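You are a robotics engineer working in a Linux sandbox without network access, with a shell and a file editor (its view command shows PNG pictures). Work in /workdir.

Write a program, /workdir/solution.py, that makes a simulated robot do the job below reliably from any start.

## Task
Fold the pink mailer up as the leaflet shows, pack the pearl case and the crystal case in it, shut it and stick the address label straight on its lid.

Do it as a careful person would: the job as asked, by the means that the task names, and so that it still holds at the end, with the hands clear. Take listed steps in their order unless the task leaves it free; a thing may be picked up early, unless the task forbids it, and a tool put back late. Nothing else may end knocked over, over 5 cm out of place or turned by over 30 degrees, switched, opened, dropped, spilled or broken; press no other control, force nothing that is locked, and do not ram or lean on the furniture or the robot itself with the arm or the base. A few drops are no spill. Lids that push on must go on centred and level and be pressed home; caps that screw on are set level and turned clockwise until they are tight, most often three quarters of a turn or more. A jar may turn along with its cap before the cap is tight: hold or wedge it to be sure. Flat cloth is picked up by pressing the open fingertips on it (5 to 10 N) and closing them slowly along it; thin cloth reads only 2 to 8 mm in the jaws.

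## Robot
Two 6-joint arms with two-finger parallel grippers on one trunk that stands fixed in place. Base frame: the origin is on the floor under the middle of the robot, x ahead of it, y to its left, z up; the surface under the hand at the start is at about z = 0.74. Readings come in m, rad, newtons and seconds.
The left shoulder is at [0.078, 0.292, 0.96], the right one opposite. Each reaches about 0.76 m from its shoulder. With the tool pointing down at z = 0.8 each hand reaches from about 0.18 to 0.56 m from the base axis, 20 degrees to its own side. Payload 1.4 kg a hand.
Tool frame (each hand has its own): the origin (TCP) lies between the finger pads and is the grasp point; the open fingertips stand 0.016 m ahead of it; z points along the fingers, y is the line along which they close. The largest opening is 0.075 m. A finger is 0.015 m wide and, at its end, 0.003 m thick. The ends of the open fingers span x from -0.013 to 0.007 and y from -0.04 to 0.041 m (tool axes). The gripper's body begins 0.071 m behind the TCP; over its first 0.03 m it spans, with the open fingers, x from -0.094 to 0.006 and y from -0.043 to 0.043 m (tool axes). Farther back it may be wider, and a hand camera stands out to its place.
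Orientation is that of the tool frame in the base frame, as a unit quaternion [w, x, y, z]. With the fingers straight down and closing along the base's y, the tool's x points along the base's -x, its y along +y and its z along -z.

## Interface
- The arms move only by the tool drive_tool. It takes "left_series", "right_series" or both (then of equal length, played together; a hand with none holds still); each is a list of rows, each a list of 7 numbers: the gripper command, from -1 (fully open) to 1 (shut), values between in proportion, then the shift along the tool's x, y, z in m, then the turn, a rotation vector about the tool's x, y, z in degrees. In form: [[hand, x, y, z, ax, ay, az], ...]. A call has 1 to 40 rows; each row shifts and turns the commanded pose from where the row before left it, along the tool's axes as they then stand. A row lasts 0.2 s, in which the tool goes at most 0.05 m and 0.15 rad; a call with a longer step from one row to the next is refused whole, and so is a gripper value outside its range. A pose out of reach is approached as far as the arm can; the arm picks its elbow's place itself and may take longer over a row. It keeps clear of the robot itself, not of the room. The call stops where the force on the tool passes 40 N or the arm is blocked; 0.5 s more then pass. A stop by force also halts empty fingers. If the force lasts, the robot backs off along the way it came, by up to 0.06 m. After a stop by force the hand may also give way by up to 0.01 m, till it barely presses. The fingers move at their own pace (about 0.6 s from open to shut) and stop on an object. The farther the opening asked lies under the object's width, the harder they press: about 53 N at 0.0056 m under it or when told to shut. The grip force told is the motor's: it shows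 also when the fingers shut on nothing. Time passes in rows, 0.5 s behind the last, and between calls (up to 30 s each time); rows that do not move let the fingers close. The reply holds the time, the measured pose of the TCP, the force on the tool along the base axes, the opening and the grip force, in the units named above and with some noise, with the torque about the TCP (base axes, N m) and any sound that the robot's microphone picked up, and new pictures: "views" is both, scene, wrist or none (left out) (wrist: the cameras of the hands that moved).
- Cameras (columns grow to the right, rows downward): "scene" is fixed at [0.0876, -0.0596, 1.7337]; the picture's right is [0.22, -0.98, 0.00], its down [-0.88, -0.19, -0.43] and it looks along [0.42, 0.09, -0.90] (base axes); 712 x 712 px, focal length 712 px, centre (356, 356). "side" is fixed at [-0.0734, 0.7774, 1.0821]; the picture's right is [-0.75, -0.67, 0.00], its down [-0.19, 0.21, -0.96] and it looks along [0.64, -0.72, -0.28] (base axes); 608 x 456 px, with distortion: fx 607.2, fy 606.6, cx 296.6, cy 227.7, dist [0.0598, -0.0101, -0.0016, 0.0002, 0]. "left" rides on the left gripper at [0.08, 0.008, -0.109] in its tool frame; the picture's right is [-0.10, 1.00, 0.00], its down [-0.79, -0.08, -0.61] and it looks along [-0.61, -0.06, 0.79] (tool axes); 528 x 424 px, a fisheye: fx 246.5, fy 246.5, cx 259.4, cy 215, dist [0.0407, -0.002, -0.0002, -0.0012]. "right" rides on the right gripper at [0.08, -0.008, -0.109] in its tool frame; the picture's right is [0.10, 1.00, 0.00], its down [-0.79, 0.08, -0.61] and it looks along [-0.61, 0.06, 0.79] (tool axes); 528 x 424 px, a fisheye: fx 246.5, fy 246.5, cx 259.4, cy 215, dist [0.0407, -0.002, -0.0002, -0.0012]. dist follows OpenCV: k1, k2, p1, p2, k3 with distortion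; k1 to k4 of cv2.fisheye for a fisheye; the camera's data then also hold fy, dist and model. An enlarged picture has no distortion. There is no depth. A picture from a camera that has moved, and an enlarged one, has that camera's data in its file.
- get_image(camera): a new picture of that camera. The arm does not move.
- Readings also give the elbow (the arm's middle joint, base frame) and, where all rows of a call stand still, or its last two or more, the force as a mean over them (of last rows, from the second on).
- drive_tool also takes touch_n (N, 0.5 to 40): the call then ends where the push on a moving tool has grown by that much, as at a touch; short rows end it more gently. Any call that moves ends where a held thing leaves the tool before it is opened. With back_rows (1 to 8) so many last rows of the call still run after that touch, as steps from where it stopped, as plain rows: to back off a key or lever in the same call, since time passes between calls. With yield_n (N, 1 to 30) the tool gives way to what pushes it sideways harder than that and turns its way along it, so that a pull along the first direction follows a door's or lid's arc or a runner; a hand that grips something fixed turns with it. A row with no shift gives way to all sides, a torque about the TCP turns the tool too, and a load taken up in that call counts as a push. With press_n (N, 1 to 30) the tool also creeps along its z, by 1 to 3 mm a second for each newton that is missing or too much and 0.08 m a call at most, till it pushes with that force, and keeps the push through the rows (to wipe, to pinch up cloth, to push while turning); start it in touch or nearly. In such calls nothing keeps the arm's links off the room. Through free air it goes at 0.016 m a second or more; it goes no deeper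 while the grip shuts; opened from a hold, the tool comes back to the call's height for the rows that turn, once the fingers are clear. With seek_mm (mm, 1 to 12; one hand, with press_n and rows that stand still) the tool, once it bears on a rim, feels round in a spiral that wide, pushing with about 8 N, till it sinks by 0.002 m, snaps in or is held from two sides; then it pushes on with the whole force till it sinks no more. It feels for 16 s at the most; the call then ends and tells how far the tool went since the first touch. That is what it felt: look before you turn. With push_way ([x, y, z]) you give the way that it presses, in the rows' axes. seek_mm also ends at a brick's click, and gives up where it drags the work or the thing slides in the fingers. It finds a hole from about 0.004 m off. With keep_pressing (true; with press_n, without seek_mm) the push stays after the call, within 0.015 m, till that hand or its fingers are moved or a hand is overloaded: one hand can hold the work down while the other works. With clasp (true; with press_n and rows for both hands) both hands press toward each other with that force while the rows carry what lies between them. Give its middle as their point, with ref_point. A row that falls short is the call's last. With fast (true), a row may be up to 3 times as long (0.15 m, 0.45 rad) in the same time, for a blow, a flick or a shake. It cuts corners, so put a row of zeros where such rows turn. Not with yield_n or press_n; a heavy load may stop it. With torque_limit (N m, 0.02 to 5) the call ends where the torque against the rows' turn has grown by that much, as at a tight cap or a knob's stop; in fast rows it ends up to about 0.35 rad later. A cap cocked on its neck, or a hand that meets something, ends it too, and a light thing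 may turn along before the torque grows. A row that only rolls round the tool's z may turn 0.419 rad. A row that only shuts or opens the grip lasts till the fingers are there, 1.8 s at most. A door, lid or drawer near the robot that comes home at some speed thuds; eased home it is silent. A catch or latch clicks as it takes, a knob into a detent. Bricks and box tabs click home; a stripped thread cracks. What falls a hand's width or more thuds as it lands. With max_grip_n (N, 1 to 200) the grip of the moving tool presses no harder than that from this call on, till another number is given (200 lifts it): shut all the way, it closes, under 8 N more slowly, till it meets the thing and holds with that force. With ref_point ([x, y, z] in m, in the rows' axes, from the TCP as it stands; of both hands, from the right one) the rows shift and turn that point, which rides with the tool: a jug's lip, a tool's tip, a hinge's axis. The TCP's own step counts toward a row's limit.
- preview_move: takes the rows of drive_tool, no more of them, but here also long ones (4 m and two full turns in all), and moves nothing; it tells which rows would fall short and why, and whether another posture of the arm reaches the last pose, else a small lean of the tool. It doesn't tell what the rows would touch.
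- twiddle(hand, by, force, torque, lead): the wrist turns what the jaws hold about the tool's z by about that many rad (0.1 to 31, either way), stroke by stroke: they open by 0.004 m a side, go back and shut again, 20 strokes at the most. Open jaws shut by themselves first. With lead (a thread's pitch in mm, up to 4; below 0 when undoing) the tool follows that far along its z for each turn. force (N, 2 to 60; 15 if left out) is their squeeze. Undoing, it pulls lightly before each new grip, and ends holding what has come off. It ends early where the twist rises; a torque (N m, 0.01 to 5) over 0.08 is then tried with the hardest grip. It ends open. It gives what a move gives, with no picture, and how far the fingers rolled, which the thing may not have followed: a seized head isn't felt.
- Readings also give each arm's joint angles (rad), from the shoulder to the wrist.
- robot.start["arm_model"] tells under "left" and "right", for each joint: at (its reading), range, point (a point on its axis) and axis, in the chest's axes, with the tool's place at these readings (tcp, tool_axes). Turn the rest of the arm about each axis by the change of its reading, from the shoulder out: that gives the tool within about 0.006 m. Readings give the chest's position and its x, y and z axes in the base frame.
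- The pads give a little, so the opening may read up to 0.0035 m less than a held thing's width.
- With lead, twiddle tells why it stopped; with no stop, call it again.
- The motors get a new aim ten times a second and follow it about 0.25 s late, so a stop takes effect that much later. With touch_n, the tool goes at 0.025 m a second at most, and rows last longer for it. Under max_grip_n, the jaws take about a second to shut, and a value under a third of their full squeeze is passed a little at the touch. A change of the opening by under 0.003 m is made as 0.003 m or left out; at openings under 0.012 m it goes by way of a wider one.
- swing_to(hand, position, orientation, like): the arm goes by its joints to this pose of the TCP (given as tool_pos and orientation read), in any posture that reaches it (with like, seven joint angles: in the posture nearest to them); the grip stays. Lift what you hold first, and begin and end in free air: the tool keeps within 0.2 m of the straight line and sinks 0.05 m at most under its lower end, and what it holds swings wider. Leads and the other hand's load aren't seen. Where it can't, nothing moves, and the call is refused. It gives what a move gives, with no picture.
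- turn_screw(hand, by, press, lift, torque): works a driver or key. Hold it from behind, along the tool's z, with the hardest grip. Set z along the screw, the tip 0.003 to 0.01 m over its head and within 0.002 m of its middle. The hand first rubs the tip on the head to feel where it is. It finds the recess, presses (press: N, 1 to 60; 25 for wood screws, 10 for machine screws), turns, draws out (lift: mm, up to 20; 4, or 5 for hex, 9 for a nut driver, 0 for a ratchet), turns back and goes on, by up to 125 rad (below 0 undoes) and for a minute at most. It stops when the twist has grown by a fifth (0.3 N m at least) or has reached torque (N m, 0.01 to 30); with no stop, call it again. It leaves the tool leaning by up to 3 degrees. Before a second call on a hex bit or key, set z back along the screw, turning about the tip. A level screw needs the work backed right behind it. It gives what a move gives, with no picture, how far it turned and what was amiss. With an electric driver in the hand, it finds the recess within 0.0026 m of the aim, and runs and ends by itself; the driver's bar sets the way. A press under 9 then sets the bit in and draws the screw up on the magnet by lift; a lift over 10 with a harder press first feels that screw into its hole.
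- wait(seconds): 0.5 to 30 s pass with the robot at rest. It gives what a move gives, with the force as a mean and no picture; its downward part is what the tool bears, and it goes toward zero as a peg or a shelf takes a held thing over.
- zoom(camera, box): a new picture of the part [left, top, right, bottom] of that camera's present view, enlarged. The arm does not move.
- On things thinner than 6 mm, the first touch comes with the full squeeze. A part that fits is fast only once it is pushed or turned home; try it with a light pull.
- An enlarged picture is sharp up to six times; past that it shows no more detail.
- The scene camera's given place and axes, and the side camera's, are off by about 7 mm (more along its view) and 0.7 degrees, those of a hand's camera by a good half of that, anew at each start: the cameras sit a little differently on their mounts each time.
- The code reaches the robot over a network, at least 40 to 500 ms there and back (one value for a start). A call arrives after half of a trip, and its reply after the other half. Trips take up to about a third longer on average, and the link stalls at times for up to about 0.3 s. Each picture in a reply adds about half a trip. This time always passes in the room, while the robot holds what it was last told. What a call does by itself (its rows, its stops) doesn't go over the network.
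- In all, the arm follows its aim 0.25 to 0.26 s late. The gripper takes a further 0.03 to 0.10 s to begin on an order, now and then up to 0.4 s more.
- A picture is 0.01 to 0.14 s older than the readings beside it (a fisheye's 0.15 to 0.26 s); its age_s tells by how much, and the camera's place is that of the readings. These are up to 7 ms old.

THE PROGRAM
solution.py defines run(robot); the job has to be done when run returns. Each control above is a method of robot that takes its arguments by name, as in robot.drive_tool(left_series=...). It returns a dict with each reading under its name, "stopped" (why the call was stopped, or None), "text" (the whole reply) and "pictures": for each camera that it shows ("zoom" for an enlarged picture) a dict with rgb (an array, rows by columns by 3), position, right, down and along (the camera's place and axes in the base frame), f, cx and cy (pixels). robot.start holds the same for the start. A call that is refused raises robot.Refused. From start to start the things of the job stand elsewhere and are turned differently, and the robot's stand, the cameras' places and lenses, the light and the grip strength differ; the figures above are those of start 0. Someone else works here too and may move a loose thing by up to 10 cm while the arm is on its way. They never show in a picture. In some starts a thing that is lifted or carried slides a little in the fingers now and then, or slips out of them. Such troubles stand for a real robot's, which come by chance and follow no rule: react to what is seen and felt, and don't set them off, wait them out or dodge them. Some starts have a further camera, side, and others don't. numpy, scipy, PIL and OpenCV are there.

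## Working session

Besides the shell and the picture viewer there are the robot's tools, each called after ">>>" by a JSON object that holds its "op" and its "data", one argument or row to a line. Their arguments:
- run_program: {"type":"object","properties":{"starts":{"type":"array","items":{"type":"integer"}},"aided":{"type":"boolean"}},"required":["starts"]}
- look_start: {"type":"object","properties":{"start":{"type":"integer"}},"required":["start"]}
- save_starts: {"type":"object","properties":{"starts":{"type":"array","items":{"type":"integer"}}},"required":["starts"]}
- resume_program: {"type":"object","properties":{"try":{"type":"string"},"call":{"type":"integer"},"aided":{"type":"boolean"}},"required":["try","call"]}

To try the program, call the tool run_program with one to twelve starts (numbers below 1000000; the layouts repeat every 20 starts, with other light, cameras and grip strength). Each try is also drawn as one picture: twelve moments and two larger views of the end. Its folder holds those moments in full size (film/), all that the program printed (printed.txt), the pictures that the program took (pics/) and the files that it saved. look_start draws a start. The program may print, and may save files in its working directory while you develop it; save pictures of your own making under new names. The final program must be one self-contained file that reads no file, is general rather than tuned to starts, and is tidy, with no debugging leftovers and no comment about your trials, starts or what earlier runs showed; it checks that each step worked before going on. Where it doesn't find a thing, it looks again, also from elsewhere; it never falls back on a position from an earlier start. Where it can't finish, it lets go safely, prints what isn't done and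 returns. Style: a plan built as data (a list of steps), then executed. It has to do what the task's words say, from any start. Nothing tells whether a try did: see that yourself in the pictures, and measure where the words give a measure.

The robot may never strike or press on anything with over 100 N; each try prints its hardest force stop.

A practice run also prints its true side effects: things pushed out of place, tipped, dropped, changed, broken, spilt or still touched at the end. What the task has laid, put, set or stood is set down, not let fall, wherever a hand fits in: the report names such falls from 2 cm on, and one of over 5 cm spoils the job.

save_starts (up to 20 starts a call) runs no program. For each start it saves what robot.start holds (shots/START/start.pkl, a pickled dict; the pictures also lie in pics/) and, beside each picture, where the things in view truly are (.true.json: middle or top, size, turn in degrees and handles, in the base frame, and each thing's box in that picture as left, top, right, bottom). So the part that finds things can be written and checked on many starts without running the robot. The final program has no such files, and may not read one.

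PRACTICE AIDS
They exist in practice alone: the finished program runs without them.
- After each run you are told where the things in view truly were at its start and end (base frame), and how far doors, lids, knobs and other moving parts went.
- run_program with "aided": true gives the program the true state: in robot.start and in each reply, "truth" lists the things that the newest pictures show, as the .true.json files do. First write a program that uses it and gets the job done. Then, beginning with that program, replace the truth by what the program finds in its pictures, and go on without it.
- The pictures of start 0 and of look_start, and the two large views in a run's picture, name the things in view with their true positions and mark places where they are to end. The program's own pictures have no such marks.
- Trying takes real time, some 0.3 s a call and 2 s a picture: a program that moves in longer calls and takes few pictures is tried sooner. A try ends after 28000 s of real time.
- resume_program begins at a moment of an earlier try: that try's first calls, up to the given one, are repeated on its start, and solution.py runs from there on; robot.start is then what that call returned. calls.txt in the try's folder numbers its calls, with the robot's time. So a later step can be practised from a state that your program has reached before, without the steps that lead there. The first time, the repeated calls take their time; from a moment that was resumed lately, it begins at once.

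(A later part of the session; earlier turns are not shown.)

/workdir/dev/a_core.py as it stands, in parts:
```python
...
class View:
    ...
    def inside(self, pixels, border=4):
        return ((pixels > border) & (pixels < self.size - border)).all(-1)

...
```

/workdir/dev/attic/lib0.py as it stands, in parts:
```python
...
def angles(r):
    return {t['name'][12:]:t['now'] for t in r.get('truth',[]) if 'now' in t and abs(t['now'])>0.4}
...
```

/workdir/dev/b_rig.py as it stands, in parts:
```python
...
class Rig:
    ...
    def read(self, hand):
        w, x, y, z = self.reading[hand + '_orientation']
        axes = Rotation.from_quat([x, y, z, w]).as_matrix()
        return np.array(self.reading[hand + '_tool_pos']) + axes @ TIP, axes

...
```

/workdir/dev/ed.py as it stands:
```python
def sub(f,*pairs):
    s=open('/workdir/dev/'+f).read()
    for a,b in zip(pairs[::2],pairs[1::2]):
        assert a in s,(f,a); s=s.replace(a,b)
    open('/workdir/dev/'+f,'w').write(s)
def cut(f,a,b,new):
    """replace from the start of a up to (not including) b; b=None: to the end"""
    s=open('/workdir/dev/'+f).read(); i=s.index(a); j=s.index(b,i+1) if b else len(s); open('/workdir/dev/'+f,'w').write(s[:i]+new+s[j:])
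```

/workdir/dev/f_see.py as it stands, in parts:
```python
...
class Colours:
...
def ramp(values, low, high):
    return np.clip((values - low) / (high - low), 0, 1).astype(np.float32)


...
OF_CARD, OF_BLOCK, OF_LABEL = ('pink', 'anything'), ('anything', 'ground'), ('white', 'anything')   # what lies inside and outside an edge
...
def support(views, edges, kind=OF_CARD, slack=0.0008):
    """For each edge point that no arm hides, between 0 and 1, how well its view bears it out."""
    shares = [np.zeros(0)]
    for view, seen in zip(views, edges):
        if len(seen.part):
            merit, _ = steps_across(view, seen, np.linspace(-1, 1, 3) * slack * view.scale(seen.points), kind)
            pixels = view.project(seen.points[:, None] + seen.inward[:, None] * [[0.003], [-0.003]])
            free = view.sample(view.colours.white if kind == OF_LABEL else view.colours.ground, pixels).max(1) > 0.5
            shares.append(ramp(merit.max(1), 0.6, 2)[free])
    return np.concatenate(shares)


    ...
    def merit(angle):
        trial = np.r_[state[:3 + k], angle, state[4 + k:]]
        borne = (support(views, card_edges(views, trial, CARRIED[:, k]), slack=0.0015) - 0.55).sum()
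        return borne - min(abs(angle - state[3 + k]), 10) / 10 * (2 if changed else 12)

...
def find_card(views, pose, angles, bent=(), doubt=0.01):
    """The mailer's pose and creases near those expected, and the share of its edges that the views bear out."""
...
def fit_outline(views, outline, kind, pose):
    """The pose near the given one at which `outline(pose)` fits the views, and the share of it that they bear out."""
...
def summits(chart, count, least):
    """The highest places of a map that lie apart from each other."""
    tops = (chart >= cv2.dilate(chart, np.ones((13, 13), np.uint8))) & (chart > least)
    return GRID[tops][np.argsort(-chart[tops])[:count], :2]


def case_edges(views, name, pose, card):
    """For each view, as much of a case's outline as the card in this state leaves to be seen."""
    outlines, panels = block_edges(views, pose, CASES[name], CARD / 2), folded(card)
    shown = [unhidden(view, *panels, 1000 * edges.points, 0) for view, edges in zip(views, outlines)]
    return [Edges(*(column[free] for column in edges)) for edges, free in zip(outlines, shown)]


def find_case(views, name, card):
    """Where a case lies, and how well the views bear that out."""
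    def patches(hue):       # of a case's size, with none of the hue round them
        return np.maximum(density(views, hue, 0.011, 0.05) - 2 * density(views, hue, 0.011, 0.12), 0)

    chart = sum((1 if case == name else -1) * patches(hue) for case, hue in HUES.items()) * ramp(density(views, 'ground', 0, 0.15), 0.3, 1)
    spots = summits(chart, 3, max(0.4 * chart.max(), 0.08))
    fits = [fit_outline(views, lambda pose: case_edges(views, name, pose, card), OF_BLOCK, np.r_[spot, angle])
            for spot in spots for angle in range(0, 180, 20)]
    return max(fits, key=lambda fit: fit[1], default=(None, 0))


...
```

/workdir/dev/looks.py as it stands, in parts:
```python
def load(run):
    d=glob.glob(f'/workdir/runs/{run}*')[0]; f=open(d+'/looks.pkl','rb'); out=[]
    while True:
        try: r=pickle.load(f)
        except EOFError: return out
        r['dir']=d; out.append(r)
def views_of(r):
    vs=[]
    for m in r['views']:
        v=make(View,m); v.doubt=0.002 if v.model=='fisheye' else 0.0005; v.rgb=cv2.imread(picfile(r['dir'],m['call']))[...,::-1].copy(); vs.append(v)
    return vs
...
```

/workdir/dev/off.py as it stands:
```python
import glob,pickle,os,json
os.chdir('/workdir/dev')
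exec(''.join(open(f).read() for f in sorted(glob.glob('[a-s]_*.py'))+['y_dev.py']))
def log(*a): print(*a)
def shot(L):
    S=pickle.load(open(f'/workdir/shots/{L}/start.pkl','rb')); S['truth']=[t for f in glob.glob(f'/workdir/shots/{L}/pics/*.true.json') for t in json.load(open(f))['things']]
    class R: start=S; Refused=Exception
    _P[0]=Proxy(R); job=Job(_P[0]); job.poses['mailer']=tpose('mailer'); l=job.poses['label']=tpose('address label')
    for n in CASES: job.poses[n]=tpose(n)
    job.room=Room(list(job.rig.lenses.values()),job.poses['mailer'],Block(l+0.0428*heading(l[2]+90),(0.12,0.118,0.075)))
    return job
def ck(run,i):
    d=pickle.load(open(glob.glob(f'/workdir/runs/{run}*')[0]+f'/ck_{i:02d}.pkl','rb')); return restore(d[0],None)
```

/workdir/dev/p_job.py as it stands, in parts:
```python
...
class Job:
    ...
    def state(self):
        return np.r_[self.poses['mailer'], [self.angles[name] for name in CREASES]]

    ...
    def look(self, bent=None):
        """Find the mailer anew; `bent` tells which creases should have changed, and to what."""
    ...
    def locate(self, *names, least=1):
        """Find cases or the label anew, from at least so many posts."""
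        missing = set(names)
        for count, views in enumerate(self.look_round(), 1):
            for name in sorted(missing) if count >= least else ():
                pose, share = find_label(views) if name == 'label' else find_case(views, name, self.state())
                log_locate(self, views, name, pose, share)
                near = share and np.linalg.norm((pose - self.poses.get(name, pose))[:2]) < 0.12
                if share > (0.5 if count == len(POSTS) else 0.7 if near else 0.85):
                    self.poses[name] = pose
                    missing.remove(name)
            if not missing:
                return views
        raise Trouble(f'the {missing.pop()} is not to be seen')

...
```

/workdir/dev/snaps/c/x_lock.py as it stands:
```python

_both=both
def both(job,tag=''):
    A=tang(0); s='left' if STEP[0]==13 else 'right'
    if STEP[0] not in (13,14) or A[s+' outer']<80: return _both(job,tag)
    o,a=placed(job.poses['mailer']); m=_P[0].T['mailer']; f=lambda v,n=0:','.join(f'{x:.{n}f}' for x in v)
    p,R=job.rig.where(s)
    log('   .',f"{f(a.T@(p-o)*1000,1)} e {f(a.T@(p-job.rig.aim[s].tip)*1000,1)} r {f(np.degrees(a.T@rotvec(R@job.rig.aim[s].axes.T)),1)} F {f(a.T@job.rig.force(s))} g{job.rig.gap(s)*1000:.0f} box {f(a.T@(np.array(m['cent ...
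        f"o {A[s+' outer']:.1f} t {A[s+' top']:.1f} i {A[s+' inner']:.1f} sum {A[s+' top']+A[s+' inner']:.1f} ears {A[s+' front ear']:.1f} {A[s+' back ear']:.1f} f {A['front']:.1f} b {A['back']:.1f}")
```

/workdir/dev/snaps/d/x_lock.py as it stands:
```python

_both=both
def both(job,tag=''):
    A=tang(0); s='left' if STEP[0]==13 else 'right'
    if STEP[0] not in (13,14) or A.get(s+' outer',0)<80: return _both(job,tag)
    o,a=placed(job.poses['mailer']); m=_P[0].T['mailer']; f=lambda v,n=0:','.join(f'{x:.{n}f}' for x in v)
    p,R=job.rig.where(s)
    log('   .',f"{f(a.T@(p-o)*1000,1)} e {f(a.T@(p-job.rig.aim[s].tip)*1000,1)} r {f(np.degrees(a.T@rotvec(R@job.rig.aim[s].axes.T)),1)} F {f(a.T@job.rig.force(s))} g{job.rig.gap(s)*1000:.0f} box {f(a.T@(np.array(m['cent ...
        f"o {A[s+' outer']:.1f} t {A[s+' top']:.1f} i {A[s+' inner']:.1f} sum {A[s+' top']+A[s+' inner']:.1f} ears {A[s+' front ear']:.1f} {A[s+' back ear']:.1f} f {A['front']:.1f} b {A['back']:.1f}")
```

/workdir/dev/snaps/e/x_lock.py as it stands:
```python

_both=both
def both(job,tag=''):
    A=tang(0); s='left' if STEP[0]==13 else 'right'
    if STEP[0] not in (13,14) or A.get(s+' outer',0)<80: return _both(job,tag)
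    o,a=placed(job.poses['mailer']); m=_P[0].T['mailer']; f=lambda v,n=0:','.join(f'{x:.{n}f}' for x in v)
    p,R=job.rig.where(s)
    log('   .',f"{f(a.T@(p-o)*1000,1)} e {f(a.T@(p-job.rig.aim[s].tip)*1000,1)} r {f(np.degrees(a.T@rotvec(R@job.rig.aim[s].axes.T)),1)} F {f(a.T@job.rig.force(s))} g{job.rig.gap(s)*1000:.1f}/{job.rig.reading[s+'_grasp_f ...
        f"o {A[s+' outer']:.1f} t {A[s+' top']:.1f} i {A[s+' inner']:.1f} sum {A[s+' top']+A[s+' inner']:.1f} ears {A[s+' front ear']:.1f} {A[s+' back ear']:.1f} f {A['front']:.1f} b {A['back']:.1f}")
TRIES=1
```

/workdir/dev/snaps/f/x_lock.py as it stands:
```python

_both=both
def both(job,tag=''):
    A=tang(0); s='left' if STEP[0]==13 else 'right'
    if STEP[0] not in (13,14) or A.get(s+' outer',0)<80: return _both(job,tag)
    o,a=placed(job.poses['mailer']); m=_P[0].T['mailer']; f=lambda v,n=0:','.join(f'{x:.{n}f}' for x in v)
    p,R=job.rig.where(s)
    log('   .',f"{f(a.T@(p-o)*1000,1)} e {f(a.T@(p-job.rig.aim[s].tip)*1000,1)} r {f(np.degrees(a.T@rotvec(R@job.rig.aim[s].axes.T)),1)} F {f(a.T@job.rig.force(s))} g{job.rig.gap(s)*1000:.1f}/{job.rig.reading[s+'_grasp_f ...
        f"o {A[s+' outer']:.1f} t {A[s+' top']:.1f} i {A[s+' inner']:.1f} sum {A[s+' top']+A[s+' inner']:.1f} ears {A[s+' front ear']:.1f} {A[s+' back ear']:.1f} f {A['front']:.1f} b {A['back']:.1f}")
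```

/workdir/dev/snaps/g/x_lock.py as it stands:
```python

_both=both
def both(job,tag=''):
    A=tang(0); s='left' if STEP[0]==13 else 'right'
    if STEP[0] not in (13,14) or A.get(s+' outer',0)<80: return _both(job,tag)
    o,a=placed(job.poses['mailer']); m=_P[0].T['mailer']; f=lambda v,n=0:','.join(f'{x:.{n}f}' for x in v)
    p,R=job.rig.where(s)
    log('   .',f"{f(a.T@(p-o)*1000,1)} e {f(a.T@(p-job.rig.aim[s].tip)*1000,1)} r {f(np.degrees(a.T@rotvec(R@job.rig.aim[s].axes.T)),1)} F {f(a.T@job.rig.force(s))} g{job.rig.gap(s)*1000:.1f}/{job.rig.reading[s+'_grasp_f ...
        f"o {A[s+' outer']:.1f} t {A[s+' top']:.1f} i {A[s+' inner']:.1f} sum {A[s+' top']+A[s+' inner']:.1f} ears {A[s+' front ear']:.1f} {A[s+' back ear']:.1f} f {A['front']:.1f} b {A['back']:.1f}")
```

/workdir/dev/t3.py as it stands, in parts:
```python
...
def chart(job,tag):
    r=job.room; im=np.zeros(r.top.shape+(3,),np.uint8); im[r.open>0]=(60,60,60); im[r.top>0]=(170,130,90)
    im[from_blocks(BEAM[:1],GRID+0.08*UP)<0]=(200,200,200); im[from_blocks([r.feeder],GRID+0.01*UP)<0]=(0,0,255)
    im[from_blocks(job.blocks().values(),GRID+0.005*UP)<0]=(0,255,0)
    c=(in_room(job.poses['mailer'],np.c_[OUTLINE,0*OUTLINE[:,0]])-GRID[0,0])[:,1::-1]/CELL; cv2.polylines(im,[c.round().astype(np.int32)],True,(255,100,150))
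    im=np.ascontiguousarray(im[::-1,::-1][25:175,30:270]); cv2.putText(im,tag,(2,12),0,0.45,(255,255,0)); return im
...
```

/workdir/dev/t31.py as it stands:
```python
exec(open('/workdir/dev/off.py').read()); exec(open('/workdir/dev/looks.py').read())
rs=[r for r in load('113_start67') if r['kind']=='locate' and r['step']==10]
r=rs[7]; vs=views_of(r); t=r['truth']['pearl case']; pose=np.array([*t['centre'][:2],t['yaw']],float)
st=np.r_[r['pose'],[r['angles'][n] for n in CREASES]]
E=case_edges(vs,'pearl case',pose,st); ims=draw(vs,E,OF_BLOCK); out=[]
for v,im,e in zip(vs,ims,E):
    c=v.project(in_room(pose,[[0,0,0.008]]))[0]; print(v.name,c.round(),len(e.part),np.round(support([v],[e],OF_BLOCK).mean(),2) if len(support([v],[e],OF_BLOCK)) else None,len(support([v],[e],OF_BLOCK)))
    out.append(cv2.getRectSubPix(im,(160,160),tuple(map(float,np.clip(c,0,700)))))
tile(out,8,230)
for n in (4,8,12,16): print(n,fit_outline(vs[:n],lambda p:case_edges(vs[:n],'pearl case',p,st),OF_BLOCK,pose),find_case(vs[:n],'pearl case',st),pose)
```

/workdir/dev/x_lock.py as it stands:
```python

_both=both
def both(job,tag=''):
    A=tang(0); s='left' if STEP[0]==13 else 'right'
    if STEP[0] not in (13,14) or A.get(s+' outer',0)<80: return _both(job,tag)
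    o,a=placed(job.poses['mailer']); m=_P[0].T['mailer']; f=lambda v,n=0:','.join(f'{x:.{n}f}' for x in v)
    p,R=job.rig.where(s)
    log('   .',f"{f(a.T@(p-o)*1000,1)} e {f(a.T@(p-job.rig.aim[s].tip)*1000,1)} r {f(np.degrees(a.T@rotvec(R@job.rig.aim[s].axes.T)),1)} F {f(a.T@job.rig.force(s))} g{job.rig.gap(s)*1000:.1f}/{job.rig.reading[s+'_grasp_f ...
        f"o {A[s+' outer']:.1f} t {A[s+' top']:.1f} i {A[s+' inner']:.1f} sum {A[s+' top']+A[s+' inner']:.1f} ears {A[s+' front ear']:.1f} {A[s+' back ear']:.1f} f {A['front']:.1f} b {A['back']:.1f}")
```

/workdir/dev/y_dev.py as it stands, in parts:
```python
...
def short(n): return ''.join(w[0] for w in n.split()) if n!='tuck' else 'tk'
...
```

View /workdir/view/m.png

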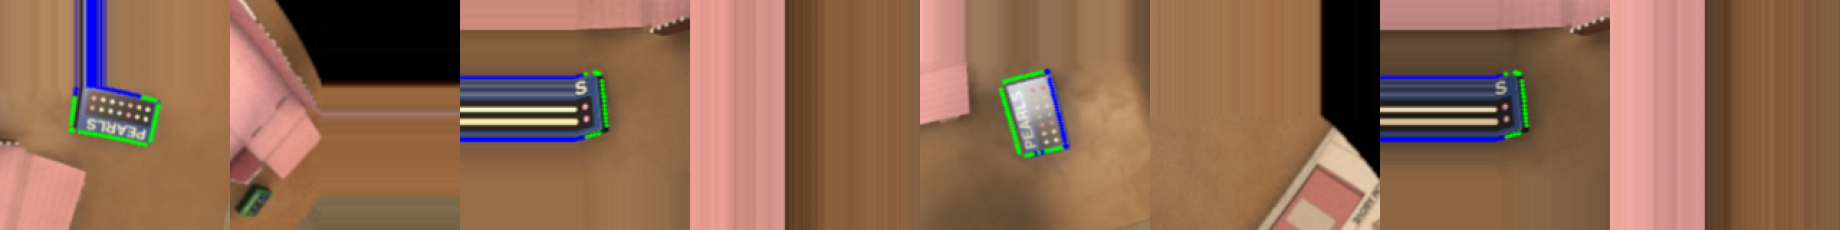

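```bash
cd /workdir/dev; sed -n '/^class View/,$p' a_core.py
```

```text
class View:
    """A picture with its camera's pose and lens."""

    def __init__(self, picture):
        self.rgb = picture['rgb']
        self.size = np.array(self.rgb.shape[1::-1])
        self.position = np.array(picture['position'], float)
        self.axes = orthonormal(np.array([picture['right'], picture['down'], picture['along']], float).T)
        self.focal = np.array([picture['f'], picture.get('fy', picture['f'])], float)
        self.centre = np.array([picture['cx'], picture['cy']], float)
        self.model = picture.get('model')
        self.dist = picture.get('dist')
        self.doubt = 0.002 if self.model == 'fisheye' else 0.0005     # how far the camera may be from its place, m

    @cached_property
    def colours(self):
        return Colours(self.rgb)

    def scale(self, points):
        """Pixels per m at these points."""
        return self.focal[0] / np.linalg.norm(points.mean(0) - self.position)

    def lens(self, local):
        """Pixels of points that are given in the camera's frame."""
        if self.model == 'fisheye':
            radius = np.hypot(local[..., 0], local[..., 1])
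            angle = np.arctan2(radius, local[..., 2])
            bent = angle * (1 + sum(k * angle ** (2 * i + 2) for i, k in enumerate(self.dist)))
            flat = local[..., :2] * (bent / np.maximum(radius, 1e-9))[..., None]
        else:
            flat = local[..., :2] / np.maximum(local[..., 2:], 1e-3)
            if self.model:
                k1, k2, p1, p2, k3 = self.dist
                a, b = flat[..., 0], flat[..., 1]
                r2 = np.minimum(a * a + b * b, 1.5)
                gain = 1 + k1 * r2 + k2 * r2 ** 2 + k3 * r2 ** 3
                flat = np.stack([a * gain + 2 * p1 * a * b + p2 * (r2 + 2 * a * a),
                                 b * gain + p1 * (r2 + 2 * b * b) + 2 * p2 * a * b], -1)
        return flat * self.focal + self.centre

    def project(self, points):
        return self.lens((np.asarray(points) - self.position) @ self.axes)

    def sample(self, image, pixels):
        flat = np.clip(pixels - 0.5, -9, 9999).astype(np.float32)
        return cv2.remap(image, flat[..., 0], flat[..., 1], cv2.INTER_LINEAR, borderValue=0)

    def inside(self, pixels, border=4):
        return ((pixels > border) & (pixels < self.size - border)).all(-1)

    def from_above(self, image, height=0.0):
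        """An image of this view laid on the map's grid, this high over the table."""
        return self.sample(image, self.project(GRID + height * UP))
```

```bash
cd /workdir/dev; python3 - <<'EOF'
import sys; sys.path.insert(0,'/workdir/dev')
from ed import *
sub('f_see.py',"shares.append(ramp(merit.max(1), 0.6, 2)[free])","shares.append(ramp(merit.max(1), 0.6, 2)[free & view.inside(pixels, 8).all(1)])")
sub('f_see.py','''def find_case(views, name, card):
    """Where a case lies, and how well the views bear that out."""''','''def find_case(views, name, card, last=None):
    """Where a case lies, at its last place or anywhere else, and how well the views bear that out."""''')
sub('f_see.py','''    spots = summits(chart, 3, max(0.4 * chart.max(), 0.08))
    fits = [fit_outline(views, lambda pose: case_edges(views, name, pose, card), OF_BLOCK, np.r_[spot, angle])
            for spot in spots for angle in range(0, 180, 20)]
''','''    starts = [np.r_[spot, angle] for spot in summits(chart, 3, max(0.4 * chart.max(), 0.08)) for angle in range(0, 180, 20)]
    fits = [fit_outline(views, lambda pose: case_edges(views, name, pose, card), OF_BLOCK, start) for start in starts + [last] if start is not None]
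''')
sub('p_job.py',"find_case(views, name, self.state())","find_case(views, name, self.state(), self.poses.get(name))")
sub('dry',"def look(s,bent=None): s.angles.update(bent or {});","def look(s,bent=None): s.angles=s.angles|(bent or {});")
EOF
sed -i 's/find_case(vs\[:n\],.pearl case.,st)/find_case(vs[:n],"pearl case",st,pose+[0.003,0.002,3])/' t31.py; python3 t31.py | tail -4
cat > t32.py <<'EOF'
exec(open('/workdir/dev/off.py').read()); exec(open('/workdir/dev/looks.py').read())
import sys
# replay all looks of a run offline, chaining the angles, and report errors against the truth
for run in sys.argv[1:]:
    bad=[]; n=0
    for r in load(run):
        if r['kind']!='look' or r['step']>12: continue
        vs=views_of(r); A={k:(v if k in r['bent'] or abs(v-r['tangles'].get(k,v))<8 else r['tangles'][k]) for k,v in r['angles'].items()}
        if r['step']<3: A={k:(v if k in r['bent'] else 0 if k!='left inner' else v) for k,v in A.items()}
        p,B,q=find_card(vs,np.array([*r['truth']['mailer']['centre'][:2],r['truth']['mailer']['yaw']])+[0.002,0.002,1],A,r['bent']); n+=1
        e=[f"{short(k)}={B[k]:.0f}/{r['tangles'].get(k,A[k]):.0f}" for k in B if abs(B[k]-r['tangles'].get(k,A[k]))>8]
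        if e: bad.append(f"[{r['views'][-1]['call']} q{q:.2f} {' '.join(e)}]")
    print(run,n,*bad)
EOF
time python3 t32.py 113_start62 116_start62 113_start63
```

```text
4 (array([  0.2735,   0.3491, -98.9863]), np.float64(0.8)) (array([ 0.273 ,  0.3487, 81.7541]), np.float64(0.8170731707317073)) [   0.274    0.348 -100.   ]
8 (array([  0.273 ,   0.3481, -99.2894]), np.float64(0.8788737134933472)) (array([  0.273 ,   0.3481, -99.4293]), np.float64(0.8787119770050049)) [   0.274    0.348 -100.   ]
12 (array([  0.273 ,   0.3481, -99.2894]), np.float64(0.8788737134933472)) (array([  0.273 ,   0.3481, -99.4293]), np.float64(0.8787119770050049)) [   0.274    0.348 -100.   ]
16 (array([  0.273 ,   0.3481, -99.2894]), np.float64(0.8788737134933472)) (array([  0.273 ,   0.3481, -99.4293]), np.float64(0.8787119770050049)) [   0.274    0.348 -100.   ]
113_start62 29 [159 q0.87 ro=28/36] [294 q0.94 f=1/18] [326 q0.93 f=4/18] [347 q0.93 f=9/18]
116_start62 18 [253 q0.94 f=5/18] [274 q0.94 f=5/18]
113_start63 30 [275 q0.91 f=4/18] [296 q0.80 f=6/18] [317 q0.87 f=3/18] [338 q0.91 f=5/18]
real	0m36.449s
user	1m7.984s
sys	0m0.570s
```

```bash
cd /workdir/dev; ./bld x_lock.py; timeout 200 ./dry 15; ./snap h
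```

```text
built 132301
15 4:33,2,-90r14 6:31,0,-90r14 8:33,0,-90r14 13:38,0,-90r14 P368,-1,35,00005r 21:39,0,-72r14 33s ok
```

>>> {"op": "run_program", "data": {
  "starts": [70,71,72,73,74,75,76,77,78,79],
  "aided": true
}}

```text
start 70: the program did not end by itself; ended at 1408 s after 702 calls; force stops 0; side effects: none; picture: runs/120_start70/film.png
truly, at the start (base frame, m): pink mailer middle [0.218, -0.041, 0.741], turned -108.0 degrees; pearl case middle [0.41, 0.276, 0.748], turned -79.0 degrees; pink mailer inside top [0.222, -0.042, 0.742], turned -108.0 degrees; crystal case middle [0.423, 0.144, 0.748], turned 33.0 degrees; address label middle [0.294, -0.4, 0.815], turned -73.0 degrees; pink mailer right lid wing middle [0.338, -0.187, 0.741], turned to 0.0 degrees (shut 90.0, open 0.0); pink mailer left inner wall middle [0.273, 0.13, 0.741], turned to 0.0 degrees (shut 90.0, open 0.0); pink mailer tuck flap middle [0.439, -0.112, 0.741], turned to -0.0 degrees (shut 90.0, open 0.0); pink mailer lid middle [0.368, -0.089, 0.741], turned to -0.0 degrees (shut 90.0, open 0.0); pink mailer left wall top middle [0.264, 0.102, 0.741], turned to 0.0 degrees (shut 90.0, open 0.0); pink mailer right back ear middle [0.258, -0.171, 0.741], turned to 0.0 degrees (shut 90.0, open 0.0); pink mailer left back ear middle [0.326, 0.042, 0.741], turned to 0.0 degrees (shut 90.0, open 0.0); pink mailer left outer wall middle [0.254, 0.073, 0.741], turned to -0.0 degrees (shut 90.0, open 0.0); label feeder middle [0.335, -0.388, 0.777], turned -73.0 degrees; pink mailer left lid wing middle [0.4, 0.008, 0.741], turned to 0.0 degrees (shut 90.0, open 0.0); pink mailer back wall middle [0.294, -0.065, 0.741], turned to -0.0 degrees (shut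 90.0, open 0.0)
truly, at the end (base frame, m): pink mailer middle [0.388, 0.003, 0.741], turned -79.0 degrees; pearl case middle [0.386, 0.032, 0.75], turned 11.0 degrees; pink mailer inside top [0.392, 0.004, 0.742], turned -79.0 degrees; crystal case middle [0.398, -0.025, 0.75], turned 10.0 degrees; address label middle [0.294, -0.4, 0.815], turned -73.0 degrees; pink mailer left lid wing middle [0.416, 0.093, 0.851], turned to 89.5 degrees (shut 90.0, open 0.0); pink mailer right lid wing middle [0.447, -0.069, 0.851], turned to 88.9 degrees (shut 90.0, open 0.0); pink mailer right wall top middle [0.405, -0.085, 0.796], turned to 84.2 degrees (shut 90.0, open 0.0); pink mailer left wall top middle [0.371, 0.091, 0.796], turned to 83.4 degrees (shut 90.0, open 0.0); label feeder middle [0.335, -0.388, 0.777], turned -73.0 degrees; pink mailer right outer wall middle [0.406, -0.087, 0.769], turned to 89.5 degrees (shut 90.0, open 0.0); pink mailer left outer wall middle [0.37, 0.094, 0.769], turned to 89.5 degrees (shut 90.0, open 0.0); pink mailer right inner wall middle [0.404, -0.081, 0.77], turned to 95.0 degrees (shut 90.0, open 0.0); pink mailer left inner wall middle [0.372, 0.088, 0.77], turned to 95.8 degrees (shut 90.0, open 0.0); pink mailer left back ear middle [0.4, 0.097, 0.767], turned to 89.5 degrees (shut 90.0, open 0.0); pink mailer right back ear middle [0.434, -0.079, 0.767], turned to 89.4 degrees (shut 90.0, open 0.0)
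truly, parts that move: pink mailer right lid wing turns from 90 (shut) to 0 (open) degrees: 0 at the start, 0 to 150.2 on the way, 88.9 at the end; pink mailer left inner wall turns from 90 (shut) to 0 (open) degrees: 0 at the start, 0 to 138.1 on the way, 95.8 at the end; pink mailer tuck flap turns from 90 (shut) to 0 (open) degrees: -0 at the start, -0 to 105.7 on the way, 61.9 at the end; pink mailer lid turns from 90 (shut) to 0 (open) degrees: -0 at the start, -25 to 0.4 on the way, -11.6 at the end; pink mailer left wall top turns from 90 (shut) to 0 (open) degrees: 0 at the start, -1.9 to 84.7 on the way, 83.4 at the end; pink mailer right back ear turns from 90 (shut) to 0 (open) degrees: 0 at the start, 0 to 156.4 on the way, 89.4 at the end; pink mailer left back ear turns from 90 (shut) to 0 (open) degrees: 0 at the start, 0 to 161.1 on the way, 89.5 at the end; pink mailer left outer wall turns from 90 (shut) to 0 (open) degrees: -0 at the start, -0.1 to 90.6 on the way, 89.5 at the end

start 71: the program ran to its end; ended at 1536 s after 764 calls; force stops 0; side effects: none; picture: runs/120_start71/film.png
truly, at the start (base frame, m): pink mailer middle [0.295, 0.009, 0.741], turned -109.0 degrees; pearl case middle [0.511, 0.131, 0.748], turned 86.0 degrees; pink mailer inside top [0.299, 0.008, 0.742], turned -109.0 degrees; crystal case middle [0.341, 0.292, 0.748], turned -116.0 degrees; address label middle [0.338, -0.295, 0.815], turned -78.0 degrees; pink mailer left outer wall middle [0.334, 0.122, 0.741], turned to -0.0 degrees (shut 90.0, open 0.0); pink mailer right back ear middle [0.333, -0.122, 0.741], turned to 0.0 degrees (shut 90.0, open 0.0); pink mailer left wall top middle [0.344, 0.151, 0.741], turned to 0.0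 degrees (shut 90.0, open 0.0); pink mailer left front ear middle [0.258, 0.14, 0.741], turned to -0.0 degrees (shut 90.0, open 0.0); pink mailer right wall top middle [0.247, -0.132, 0.741], turned to 0.0 degrees (shut 90.0, open 0.0); pink mailer right outer wall middle [0.257, -0.104, 0.741], turned to -0.0 degrees (shut 90.0, open 0.0); pink mailer left inner wall middle [0.353, 0.179, 0.741], turned to 0.0 degrees (shut 90.0, open 0.0); pink mailer right inner wall middle [0.238, -0.16, 0.741], turned to 0.0 degrees (shut 90.0, open 0.0); pink mailer right lid wing middle [0.413, -0.139, 0.741], turned to 0.0 degrees (shut 90.0, open 0.0); pink mailer left back ear middle [0.405, 0.09, 0.741], turned to 0.0 degrees (shut 90.0, open 0.0); label feeder middle [0.381, -0.286, 0.777], turned -78.0 degrees
truly, at the end (base frame, m): pink mailer middle [0.399, 0.004, 0.741], turned -65.0 degrees; address label middle [0.407, -0.014, 0.795], turned -65.0 degrees; label feeder middle [0.381, -0.286, 0.777], turned -78.0 degrees; pink mailer left wall top middle [0.361, 0.085, 0.796], turned to 82.5 degrees (shut 90.0, open 0.0); pink mailer right wall top middle [0.437, -0.077, 0.796], turned to 82.9 degrees (shut 90.0, open 0.0); pink mailer right front ear middle [0.41, -0.09, 0.767], turned to 89.5 degrees (shut 90.0, open 0.0); pink mailer left outer wall middle [0.36, 0.087, 0.769], turned to 89.5 degrees (shut 90.0, open 0.0); pink mailer left lid wing middle [0.364, 0.079, 0.774], turned to 88.9 degrees (shut 90.0, open 0.0); pink mailer left inner wall middle [0.362, 0.082, 0.77], turned to 96.7 degrees (shut 90.0, open 0.0); pink mailer right outer wall middle [0.438, -0.08, 0.769], turned to 89.5 degrees (shut 90.0, open 0.0); pink mailer right lid wing middle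 [0.434, -0.071, 0.774], turned to 90.0 degrees (shut 90.0, open 0.0); pink mailer right inner wall middle [0.435, -0.074, 0.77], turned to 96.3 degrees (shut 90.0, open 0.0); pink mailer lid middle [0.399, 0.004, 0.794], turned to 91.4 degrees (shut 90.0, open 0.0); pink mailer front wall middle [0.351, -0.018, 0.768], turned to 89.4 degrees (shut 90.0, open 0.0); pink mailer tuck flap middle [0.353, -0.017, 0.767], turned to 88.1 degrees (shut 90.0, open 0.0); pink mailer back wall middle [0.446, 0.026, 0.769], turned to 91.1 degrees (shut 90.0, open 0.0)
truly, parts that move: pink mailer left outer wall turns from 90 (shut) to 0 (open) degrees: -0 at the start, -0.1 to 90.5 on the way, 89.5 at the end; pink mailer right back ear turns from 90 (shut) to 0 (open) degrees: 0 at the start, 0 to 159 on the way, 89.5 at the end; pink mailer left wall top turns from 90 (shut) to 0 (open) degrees: 0 at the start, -1.6 to 83.8 on the way, 82.5 at the end; pink mailer left front ear turns from 90 (shut) to 0 (open) degrees: -0 at the start, -19.3 to 158.9 on the way, 89.5 at the end; pink mailer right wall top turns from 90 (shut) to 0 (open) degrees: 0 at the start, -2.1 to 84.9 on the way, 82.9 at the end; pink mailer right outer wall turns from 90 (shut) to 0 (open) degrees: -0 at the start, -0.2 to 90.6 on the way, 89.5 at the end; pink mailer left inner wall turns from 90 (shut) to 0 (open) degrees: 0 at the start, 0 to 136.8 on the way, 96.7 at the end; pink mailer right inner wall turns from 90 (shut) to 0 (open) degrees: 0 at the start, 0 to 134.9 on the way, 96.3 at the end

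start 72: the program ran to its end; ended at 1960 s after 882 calls; force stops 1, the hardest at 40 N; side effects: none; picture: runs/120_start72/film.png
truly, at the start (base frame, m): pink mailer middle [0.276, -0.058, 0.741], turned -56.0 degrees; pearl case middle [0.292, 0.278, 0.748], turned 12.0 degrees; pink mailer inside top [0.279, -0.055, 0.742], turned -56.0 degrees; crystal case middle [0.473, 0.263, 0.748], turned -92.0 degrees; address label middle [0.37, -0.357, 0.815], turned -61.0 degrees; pink mailer left lid wing middle [0.349, 0.116, 0.741], turned to 0.0 degrees (shut 90.0, open 0.0); pink mailer left back ear middle [0.277, 0.079, 0.741], turned to 0.0 degrees (shut 90.0, open 0.0); pink mailer left outer wall middle [0.208, 0.041, 0.741], turned to -0.0 degrees (shut 90.0, open 0.0); pink mailer left wall top middle [0.191, 0.066, 0.741], turned to 0.0 degrees (shut 90.0, open 0.0); pink mailer lid middle [0.406, 0.031, 0.741], turned to -0.0 degrees (shut 90.0, open 0.0); pink mailer left inner wall middle [0.175, 0.091, 0.741], turned to 0.0 degrees (shut 90.0, open 0.0); pink mailer back wall middle [0.341, -0.013, 0.741], turned to -0.0 degrees (shut 90.0, open 0.0); pink mailer right outer wall middle [0.343, -0.156, 0.741], turned to -0.0 degrees (shut 90.0, open 0.0); pink mailer right front ear middle [0.274, -0.194, 0.741], turned to -0.0 degrees (shut 90.0, open 0.0); pink mailer right wall top middle [0.36, -0.181, 0.741], turned to 0.0 degrees (shut 90.0, open 0.0); pink mailer tuck flap middle [0.468, 0.073, 0.741], turned to -0.0 degrees (shut 90.0, open 0.0)
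truly, at the end (base frame, m): pink mailer middle [0.347, 0.002, 0.741], turned -82.0 degrees; pink mailer inside top [0.351, 0.002, 0.742], turned -82.0 degrees; address label middle [0.346, -0.02, 0.795], turned -82.0 degrees; label feeder middle [0.408, -0.336, 0.777], turned -61.0 degrees; pink mailer left wall top middle [0.335, 0.09, 0.796], turned to 84.5 degrees (shut 90.0, open 0.0); pink mailer right wall top middle [0.359, -0.087, 0.796], turned to 82.9 degrees (shut 90.0, open 0.0); pink mailer left outer wall middle [0.335, 0.093, 0.769], turned to 89.5 degrees (shut 90.0, open 0.0); pink mailer right outer wall middle [0.359, -0.09, 0.769], turned to 89.5 degrees (shut 90.0, open 0.0); pink mailer left lid wing middle [0.336, 0.083, 0.774], turned to 90.5 degrees (shut 90.0, open 0.0); pink mailer left inner wall middle [0.335, 0.087, 0.77], turned to 94.7 degrees (shut 90.0, open 0.0); pink mailer right lid wing middle [0.358, -0.08, 0.774], turned to 89.2 degrees (shut 90.0, open 0.0); pink mailer right inner wall middle [0.358, -0.084, 0.77], turned to 96.3 degrees (shut 90.0, open 0.0); pink mailer right front ear middle [0.329, -0.091, 0.767], turned to 89.5 degrees (shut 90.0, open 0.0); pink mailer lid middle [0.347, 0.002, 0.794], turned to 91.3 degrees (shut 90.0, open 0.0); pink mailer back wall middle [0.398, 0.009, 0.769], turned to 91.1 degrees (shut 90.0, open 0.0); pink mailer front wall middle [0.295, -0.005, 0.768], turned to 89.3 degrees (shut 90.0, open 0.0)
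truly, parts that move: pink mailer left lid wing turns from 90 (shut) to 0 (open) degrees: 0 at the start, 0 to 152.9 on the way, 90.5 at the end; pink mailer left back ear turns from 90 (shut) to 0 (open) degrees: 0 at the start, 0 to 156.8 on the way, 90.1 at the end; pink mailer left outer wall turns from 90 (shut) to 0 (open) degrees: -0 at the start, -1 to 90.5 on the way, 89.5 at the end; pink mailer left wall top turns from 90 (shut) to 0 (open) degrees: 0 at the start, -4.3 to 86 on the way, 84.5 at the end; pink mailer lid turns from 90 (shut) to 0 (open) degrees: -0 at the start, -22.2 to 91.5 on the way, 91.3 at the end; pink mailer left inner wall turns from 90 (shut) to 0 (open) degrees: 0 at the start, 0 to 138.6 on the way, 94.7 at the end; pink mailer back wall turns from 90 (shut) to 0 (open) degrees: -0 at the start, -1.4 to 91.4 on the way, 91.1 at the end; pink mailer right outer wall turns from 90 (shut) to 0 (open) degrees: -0 at the start, -0.2 to 90.6 on the way, 89.5 at the end

start 73: the program did not end by itself; ended at 659 s after 345 calls; force stops 1, the hardest at 40 N; side effects: parcel front is still touched; picture: runs/120_start73/film.png
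truly, at the start (base frame, m): pink mailer middle [0.392, -0.028, 0.741], turned -103.0 degrees; pearl case middle [0.549, 0.177, 0.748], turned 98.0 degrees; pink mailer inside top [0.396, -0.029, 0.742], turned -103.0 degrees; crystal case middle [0.468, 0.246, 0.748], turned 27.0 degrees; address label middle [0.549, -0.457, 0.815], turned -71.0 degrees; pink mailer left front ear middle [0.341, 0.098, 0.741], turned to -0.0 degrees (shut 90.0, open 0.0); pink mailer left inner wall middle [0.432, 0.147, 0.741], turned to 0.0 degrees (shut 90.0, open 0.0); pink mailer left wall top middle [0.425, 0.118, 0.741], turned to 0.0 degrees (shut 90.0, open 0.0); pink mailer left outer wall middle [0.419, 0.089, 0.741], turned to -0.0 degrees (shut 90.0, open 0.0); pink mailer right front ear middle [0.291, -0.12, 0.741], turned to -0.0 degrees (shut 90.0, open 0.0); pink mailer right outer wall middle [0.366, -0.145, 0.741], turned to -0.0 degrees (shut 90.0, open 0.0); pink mailer right wall top middle [0.359, -0.174, 0.741], turned to 0.0 degrees (shut 90.0, open 0.0); pink mailer right inner wall middle [0.353, -0.203, 0.741], turned to 0.0 degrees (shut 90.0, open 0.0); pink mailer left back ear middle [0.493, 0.064, 0.741], turned to 0.0 degrees (shut 90.0, open 0.0); pink mailer front wall middle [0.315, -0.011, 0.741], turned to 0.0 degrees (shut 90.0, open 0.0); pink mailer right back ear middle [0.444, -0.154, 0.741], turned to 0.0 degrees (shut 90.0, open 0.0)
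truly, at the end (base frame, m): pink mailer middle [0.353, -0.001, 0.741], turned -92.0 degrees; pearl case middle [0.574, 0.274, 0.748], turned 100.0 degrees; pink mailer inside top [0.357, -0.001, 0.743], turned -92.0 degrees; crystal case middle [0.468, 0.246, 0.748], turned 27.0 degrees; address label middle [0.549, -0.457, 0.815], turned -71.0 degrees; pink mailer left front ear middle [0.326, 0.088, 0.767], turned to 94.7 degrees (shut 90.0, open 0.0); pink mailer front wall middle [0.3, 0.001, 0.768], turned to 89.5 degrees (shut 90.0, open 0.0); pink mailer left outer wall middle [0.356, 0.119, 0.741], turned to 0.1 degrees (shut 90.0, open 0.0); pink mailer left wall top middle [0.357, 0.149, 0.741], turned to 0.4 degrees (shut 90.0, open 0.0); pink mailer left back ear middle [0.418, 0.085, 0.774], turned to 93.5 degrees (shut 90.0, open 0.0); pink mailer left inner wall middle [0.358, 0.176, 0.752], turned to 22.5 degrees (shut 90.0, open 0.0); pink mailer back wall middle [0.429, -0.003, 0.755], turned to 30.8 degrees (shut 90.0, open 0.0); pink mailer right front ear middle [0.321, -0.087, 0.767], turned to 94.9 degrees (shut 90.0, open 0.0); pink mailer right back ear middle [0.413, -0.092, 0.774], turned to 89.9 degrees (shut 90.0, open 0.0); pink mailer right outer wall middle [0.349, -0.12, 0.741], turned to 0.1 degrees (shut 90.0, open 0.0); pink mailer lid middle [0.496, -0.005, 0.796], turned to 0.2 degrees (shut 90.0, open 0.0)
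truly, parts that move: pink mailer left front ear turns from 90 (shut) to 0 (open) degrees: -0 at the start, -12.9 to 159.7 on the way, 94.7 at the end; pink mailer left inner wall turns from 90 (shut) to 0 (open) degrees: 0 at the start, 0 to 46.4 on the way, 22.5 at the end; pink mailer left wall top turns from 90 (shut) to 0 (open) degrees: 0 at the start, 0 to 8.3 on the way, 0.4 at the end; pink mailer left outer wall turns from 90 (shut) to 0 (open) degrees: -0 at the start, -0.2 to 0.3 on the way, 0.1 at the end; pink mailer right front ear turns from 90 (shut) to 0 (open) degrees: -0 at the start, -12.9 to 160.2 on the way, 94.9 at the end; pink mailer right outer wall turns from 90 (shut) to 0 (open) degrees: -0 at the start, -0.2 to 0.4 on the way, 0.1 at the end; pink mailer right wall top turns from 90 (shut) to 0 (open) degrees: 0 at the start, 0 to 9.3 on the way, 0.4 at the end; pink mailer right inner wall turns from 90 (shut) to 0 (open) degrees: 0 at the start, 0 to 43.5 on the way, 20.5 at the end

start 74: the program ran to its end; ended at 1378 s after 658 calls; force stops 0; side effects: none; picture: runs/120_start74/film.png
truly, at the start (base frame, m): pink mailer middle [0.403, 0.001, 0.741], turned -108.0 degrees; pearl case middle [0.424, 0.353, 0.748], turned 36.0 degrees; pink mailer inside top [0.407, -0.001, 0.742], turned -108.0 degrees; crystal case middle [0.66, 0.213, 0.748], turned 15.0 degrees; address label middle [0.436, -0.363, 0.815], turned -103.0 degrees; pink mailer left front ear middle [0.364, 0.131, 0.741], turned to -0.0 degrees (shut 90.0, open 0.0); pink mailer left wall top middle [0.45, 0.142, 0.741], turned to 0.0 degrees (shut 90.0, open 0.0); pink mailer left outer wall middle [0.441, 0.114, 0.741],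 turned to -0.0 degrees (shut 90.0, open 0.0); pink mailer left inner wall middle [0.459, 0.171, 0.741], turned to 0.0 degrees (shut 90.0, open 0.0); pink mailer right front ear middle [0.294, -0.081, 0.741], turned to -0.0 degrees (shut 90.0, open 0.0); pink mailer front wall middle [0.328, 0.025, 0.741], turned to 0.0 degrees (shut 90.0, open 0.0); pink mailer right outer wall middle [0.365, -0.113, 0.741], turned to -0.0 degrees (shut 90.0, open 0.0); pink mailer right wall top middle [0.356, -0.141, 0.741], turned to 0.0 degrees (shut 90.0, open 0.0); pink mailer right inner wall middle [0.347, -0.17, 0.741], turned to 0.0 degrees (shut 90.0, open 0.0); pink mailer left back ear middle [0.512, 0.082, 0.741], turned to 0.0 degrees (shut 90.0, open 0.0); pink mailer right back ear middle [0.442, -0.13, 0.741], turned to 0.0 degrees (shut 90.0, open 0.0)
truly, at the end (base frame, m): pink mailer middle [0.357, 0.001, 0.741], turned -91.0 degrees; pink mailer inside top [0.361, 0.001, 0.742], turned -91.0 degrees; address label middle [0.359, -0.018, 0.795], turned -91.0 degrees; pink mailer left wall top middle [0.358, 0.091, 0.796], turned to 83.7 degrees (shut 90.0, open 0.0); pink mailer right wall top middle [0.357, -0.088, 0.796], turned to 83.8 degrees (shut 90.0, open 0.0); label feeder middle [0.478, -0.373, 0.777], turned -103.0 degrees; pink mailer left front ear middle [0.328, 0.091, 0.767], turned to 89.5 degrees (shut 90.0, open 0.0); pink mailer left outer wall middle [0.358, 0.094, 0.769], turned to 89.5 degrees (shut 90.0, open 0.0); pink mailer right outer wall middle [0.357, -0.091, 0.769], turned to 89.5 degrees (shut 90.0, open 0.0); pink mailer left lid wing middle [0.358, 0.083, 0.774], turned to 90.0 degrees (shut 90.0, open 0.0); pink mailer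 left inner wall middle [0.358, 0.087, 0.77], turned to 95.5 degrees (shut 90.0, open 0.0); pink mailer right lid wing middle [0.357, -0.081, 0.774], turned to 90.0 degrees (shut 90.0, open 0.0); pink mailer right inner wall middle [0.357, -0.085, 0.77], turned to 95.4 degrees (shut 90.0, open 0.0); pink mailer lid middle [0.358, 0.001, 0.794], turned to 91.2 degrees (shut 90.0, open 0.0); pink mailer front wall middle [0.305, 0.002, 0.768], turned to 89.2 degrees (shut 90.0, open 0.0); pink mailer tuck flap middle [0.307, 0.002, 0.767], turned to 88.3 degrees (shut 90.0, open 0.0)
truly, parts that move: pink mailer left front ear turns from 90 (shut) to 0 (open) degrees: -0 at the start, -19.7 to 160.7 on the way, 89.5 at the end; pink mailer left wall top turns from 90 (shut) to 0 (open) degrees: 0 at the start, 0 to 85.2 on the way, 83.7 at the end; pink mailer left outer wall turns from 90 (shut) to 0 (open) degrees: -0 at the start, -0.2 to 90.5 on the way, 89.5 at the end; pink mailer left inner wall turns from 90 (shut) to 0 (open) degrees: 0 at the start, 0 to 138.6 on the way, 95.5 at the end; pink mailer right front ear turns from 90 (shut) to 0 (open) degrees: -0 at the start, -19.7 to 157.9 on the way, 89.5 at the end; pink mailer front wall turns from 90 (shut) to 0 (open) degrees: 0 at the start, 0 to 144.5 on the way, 89.2 at the end; pink mailer right outer wall turns from 90 (shut) to 0 (open) degrees: -0 at the start, -0.3 to 90.5 on the way, 89.5 at the end; pink mailer right wall top turns from 90 (shut) to 0 (open) degrees: 0 at the start, -1.9 to 85.8 on the way, 83.8 at the end

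start 75: the program ran to its end; ended at 1399 s after 608 calls; force stops 0; side effects: none; picture: runs/120_start75/film.png
truly, at the start (base frame, m): pink mailer middle [0.354, 0.019, 0.741], turned -81.0 degrees; pearl case middle [0.572, 0.284, 0.748], turned 77.0 degrees; pink mailer inside top [0.358, 0.019, 0.742], turned -81.0 degrees; crystal case middle [0.456, 0.288, 0.748], turned 117.0 degrees; address label middle [0.562, -0.215, 0.815], turned -54.0 degrees; pink mailer right front ear middle [0.294, -0.104, 0.741], turned to -0.0 degrees (shut 90.0, open 0.0); pink mailer front wall middle [0.276, 0.006, 0.741], turned to 0.0 degrees (shut 90.0, open 0.0); pink mailer right outer wall middle [0.372, -0.1, 0.741], turned to -0.0 degrees (shut 90.0, open 0.0); pink mailer right wall top middle [0.377, -0.129, 0.741], turned to 0.0 degrees (shut 90.0, open 0.0); pink mailer right inner wall middle [0.382, -0.158, 0.741], turned to 0.0 degrees (shut 90.0, open 0.0); pink mailer right back ear middle [0.448, -0.08, 0.741], turned to 0.0 degrees (shut 90.0, open 0.0); pink mailer left front ear middle [0.26, 0.117, 0.741], turned to -0.0 degrees (shut 90.0, open 0.0); pink mailer back wall middle [0.433, 0.031, 0.741], turned to -0.0 degrees (shut 90.0, open 0.0); pink mailer left outer wall middle [0.336, 0.137, 0.741], turned to -0.0 degrees (shut 90.0, open 0.0); pink mailer left wall top middle [0.331, 0.166, 0.741], turned to 0.0 degrees (shut 90.0, open 0.0); pink mailer right lid wing middle [0.527, -0.058, 0.741], turned to 0.0 degrees (shut 90.0, open 0.0)
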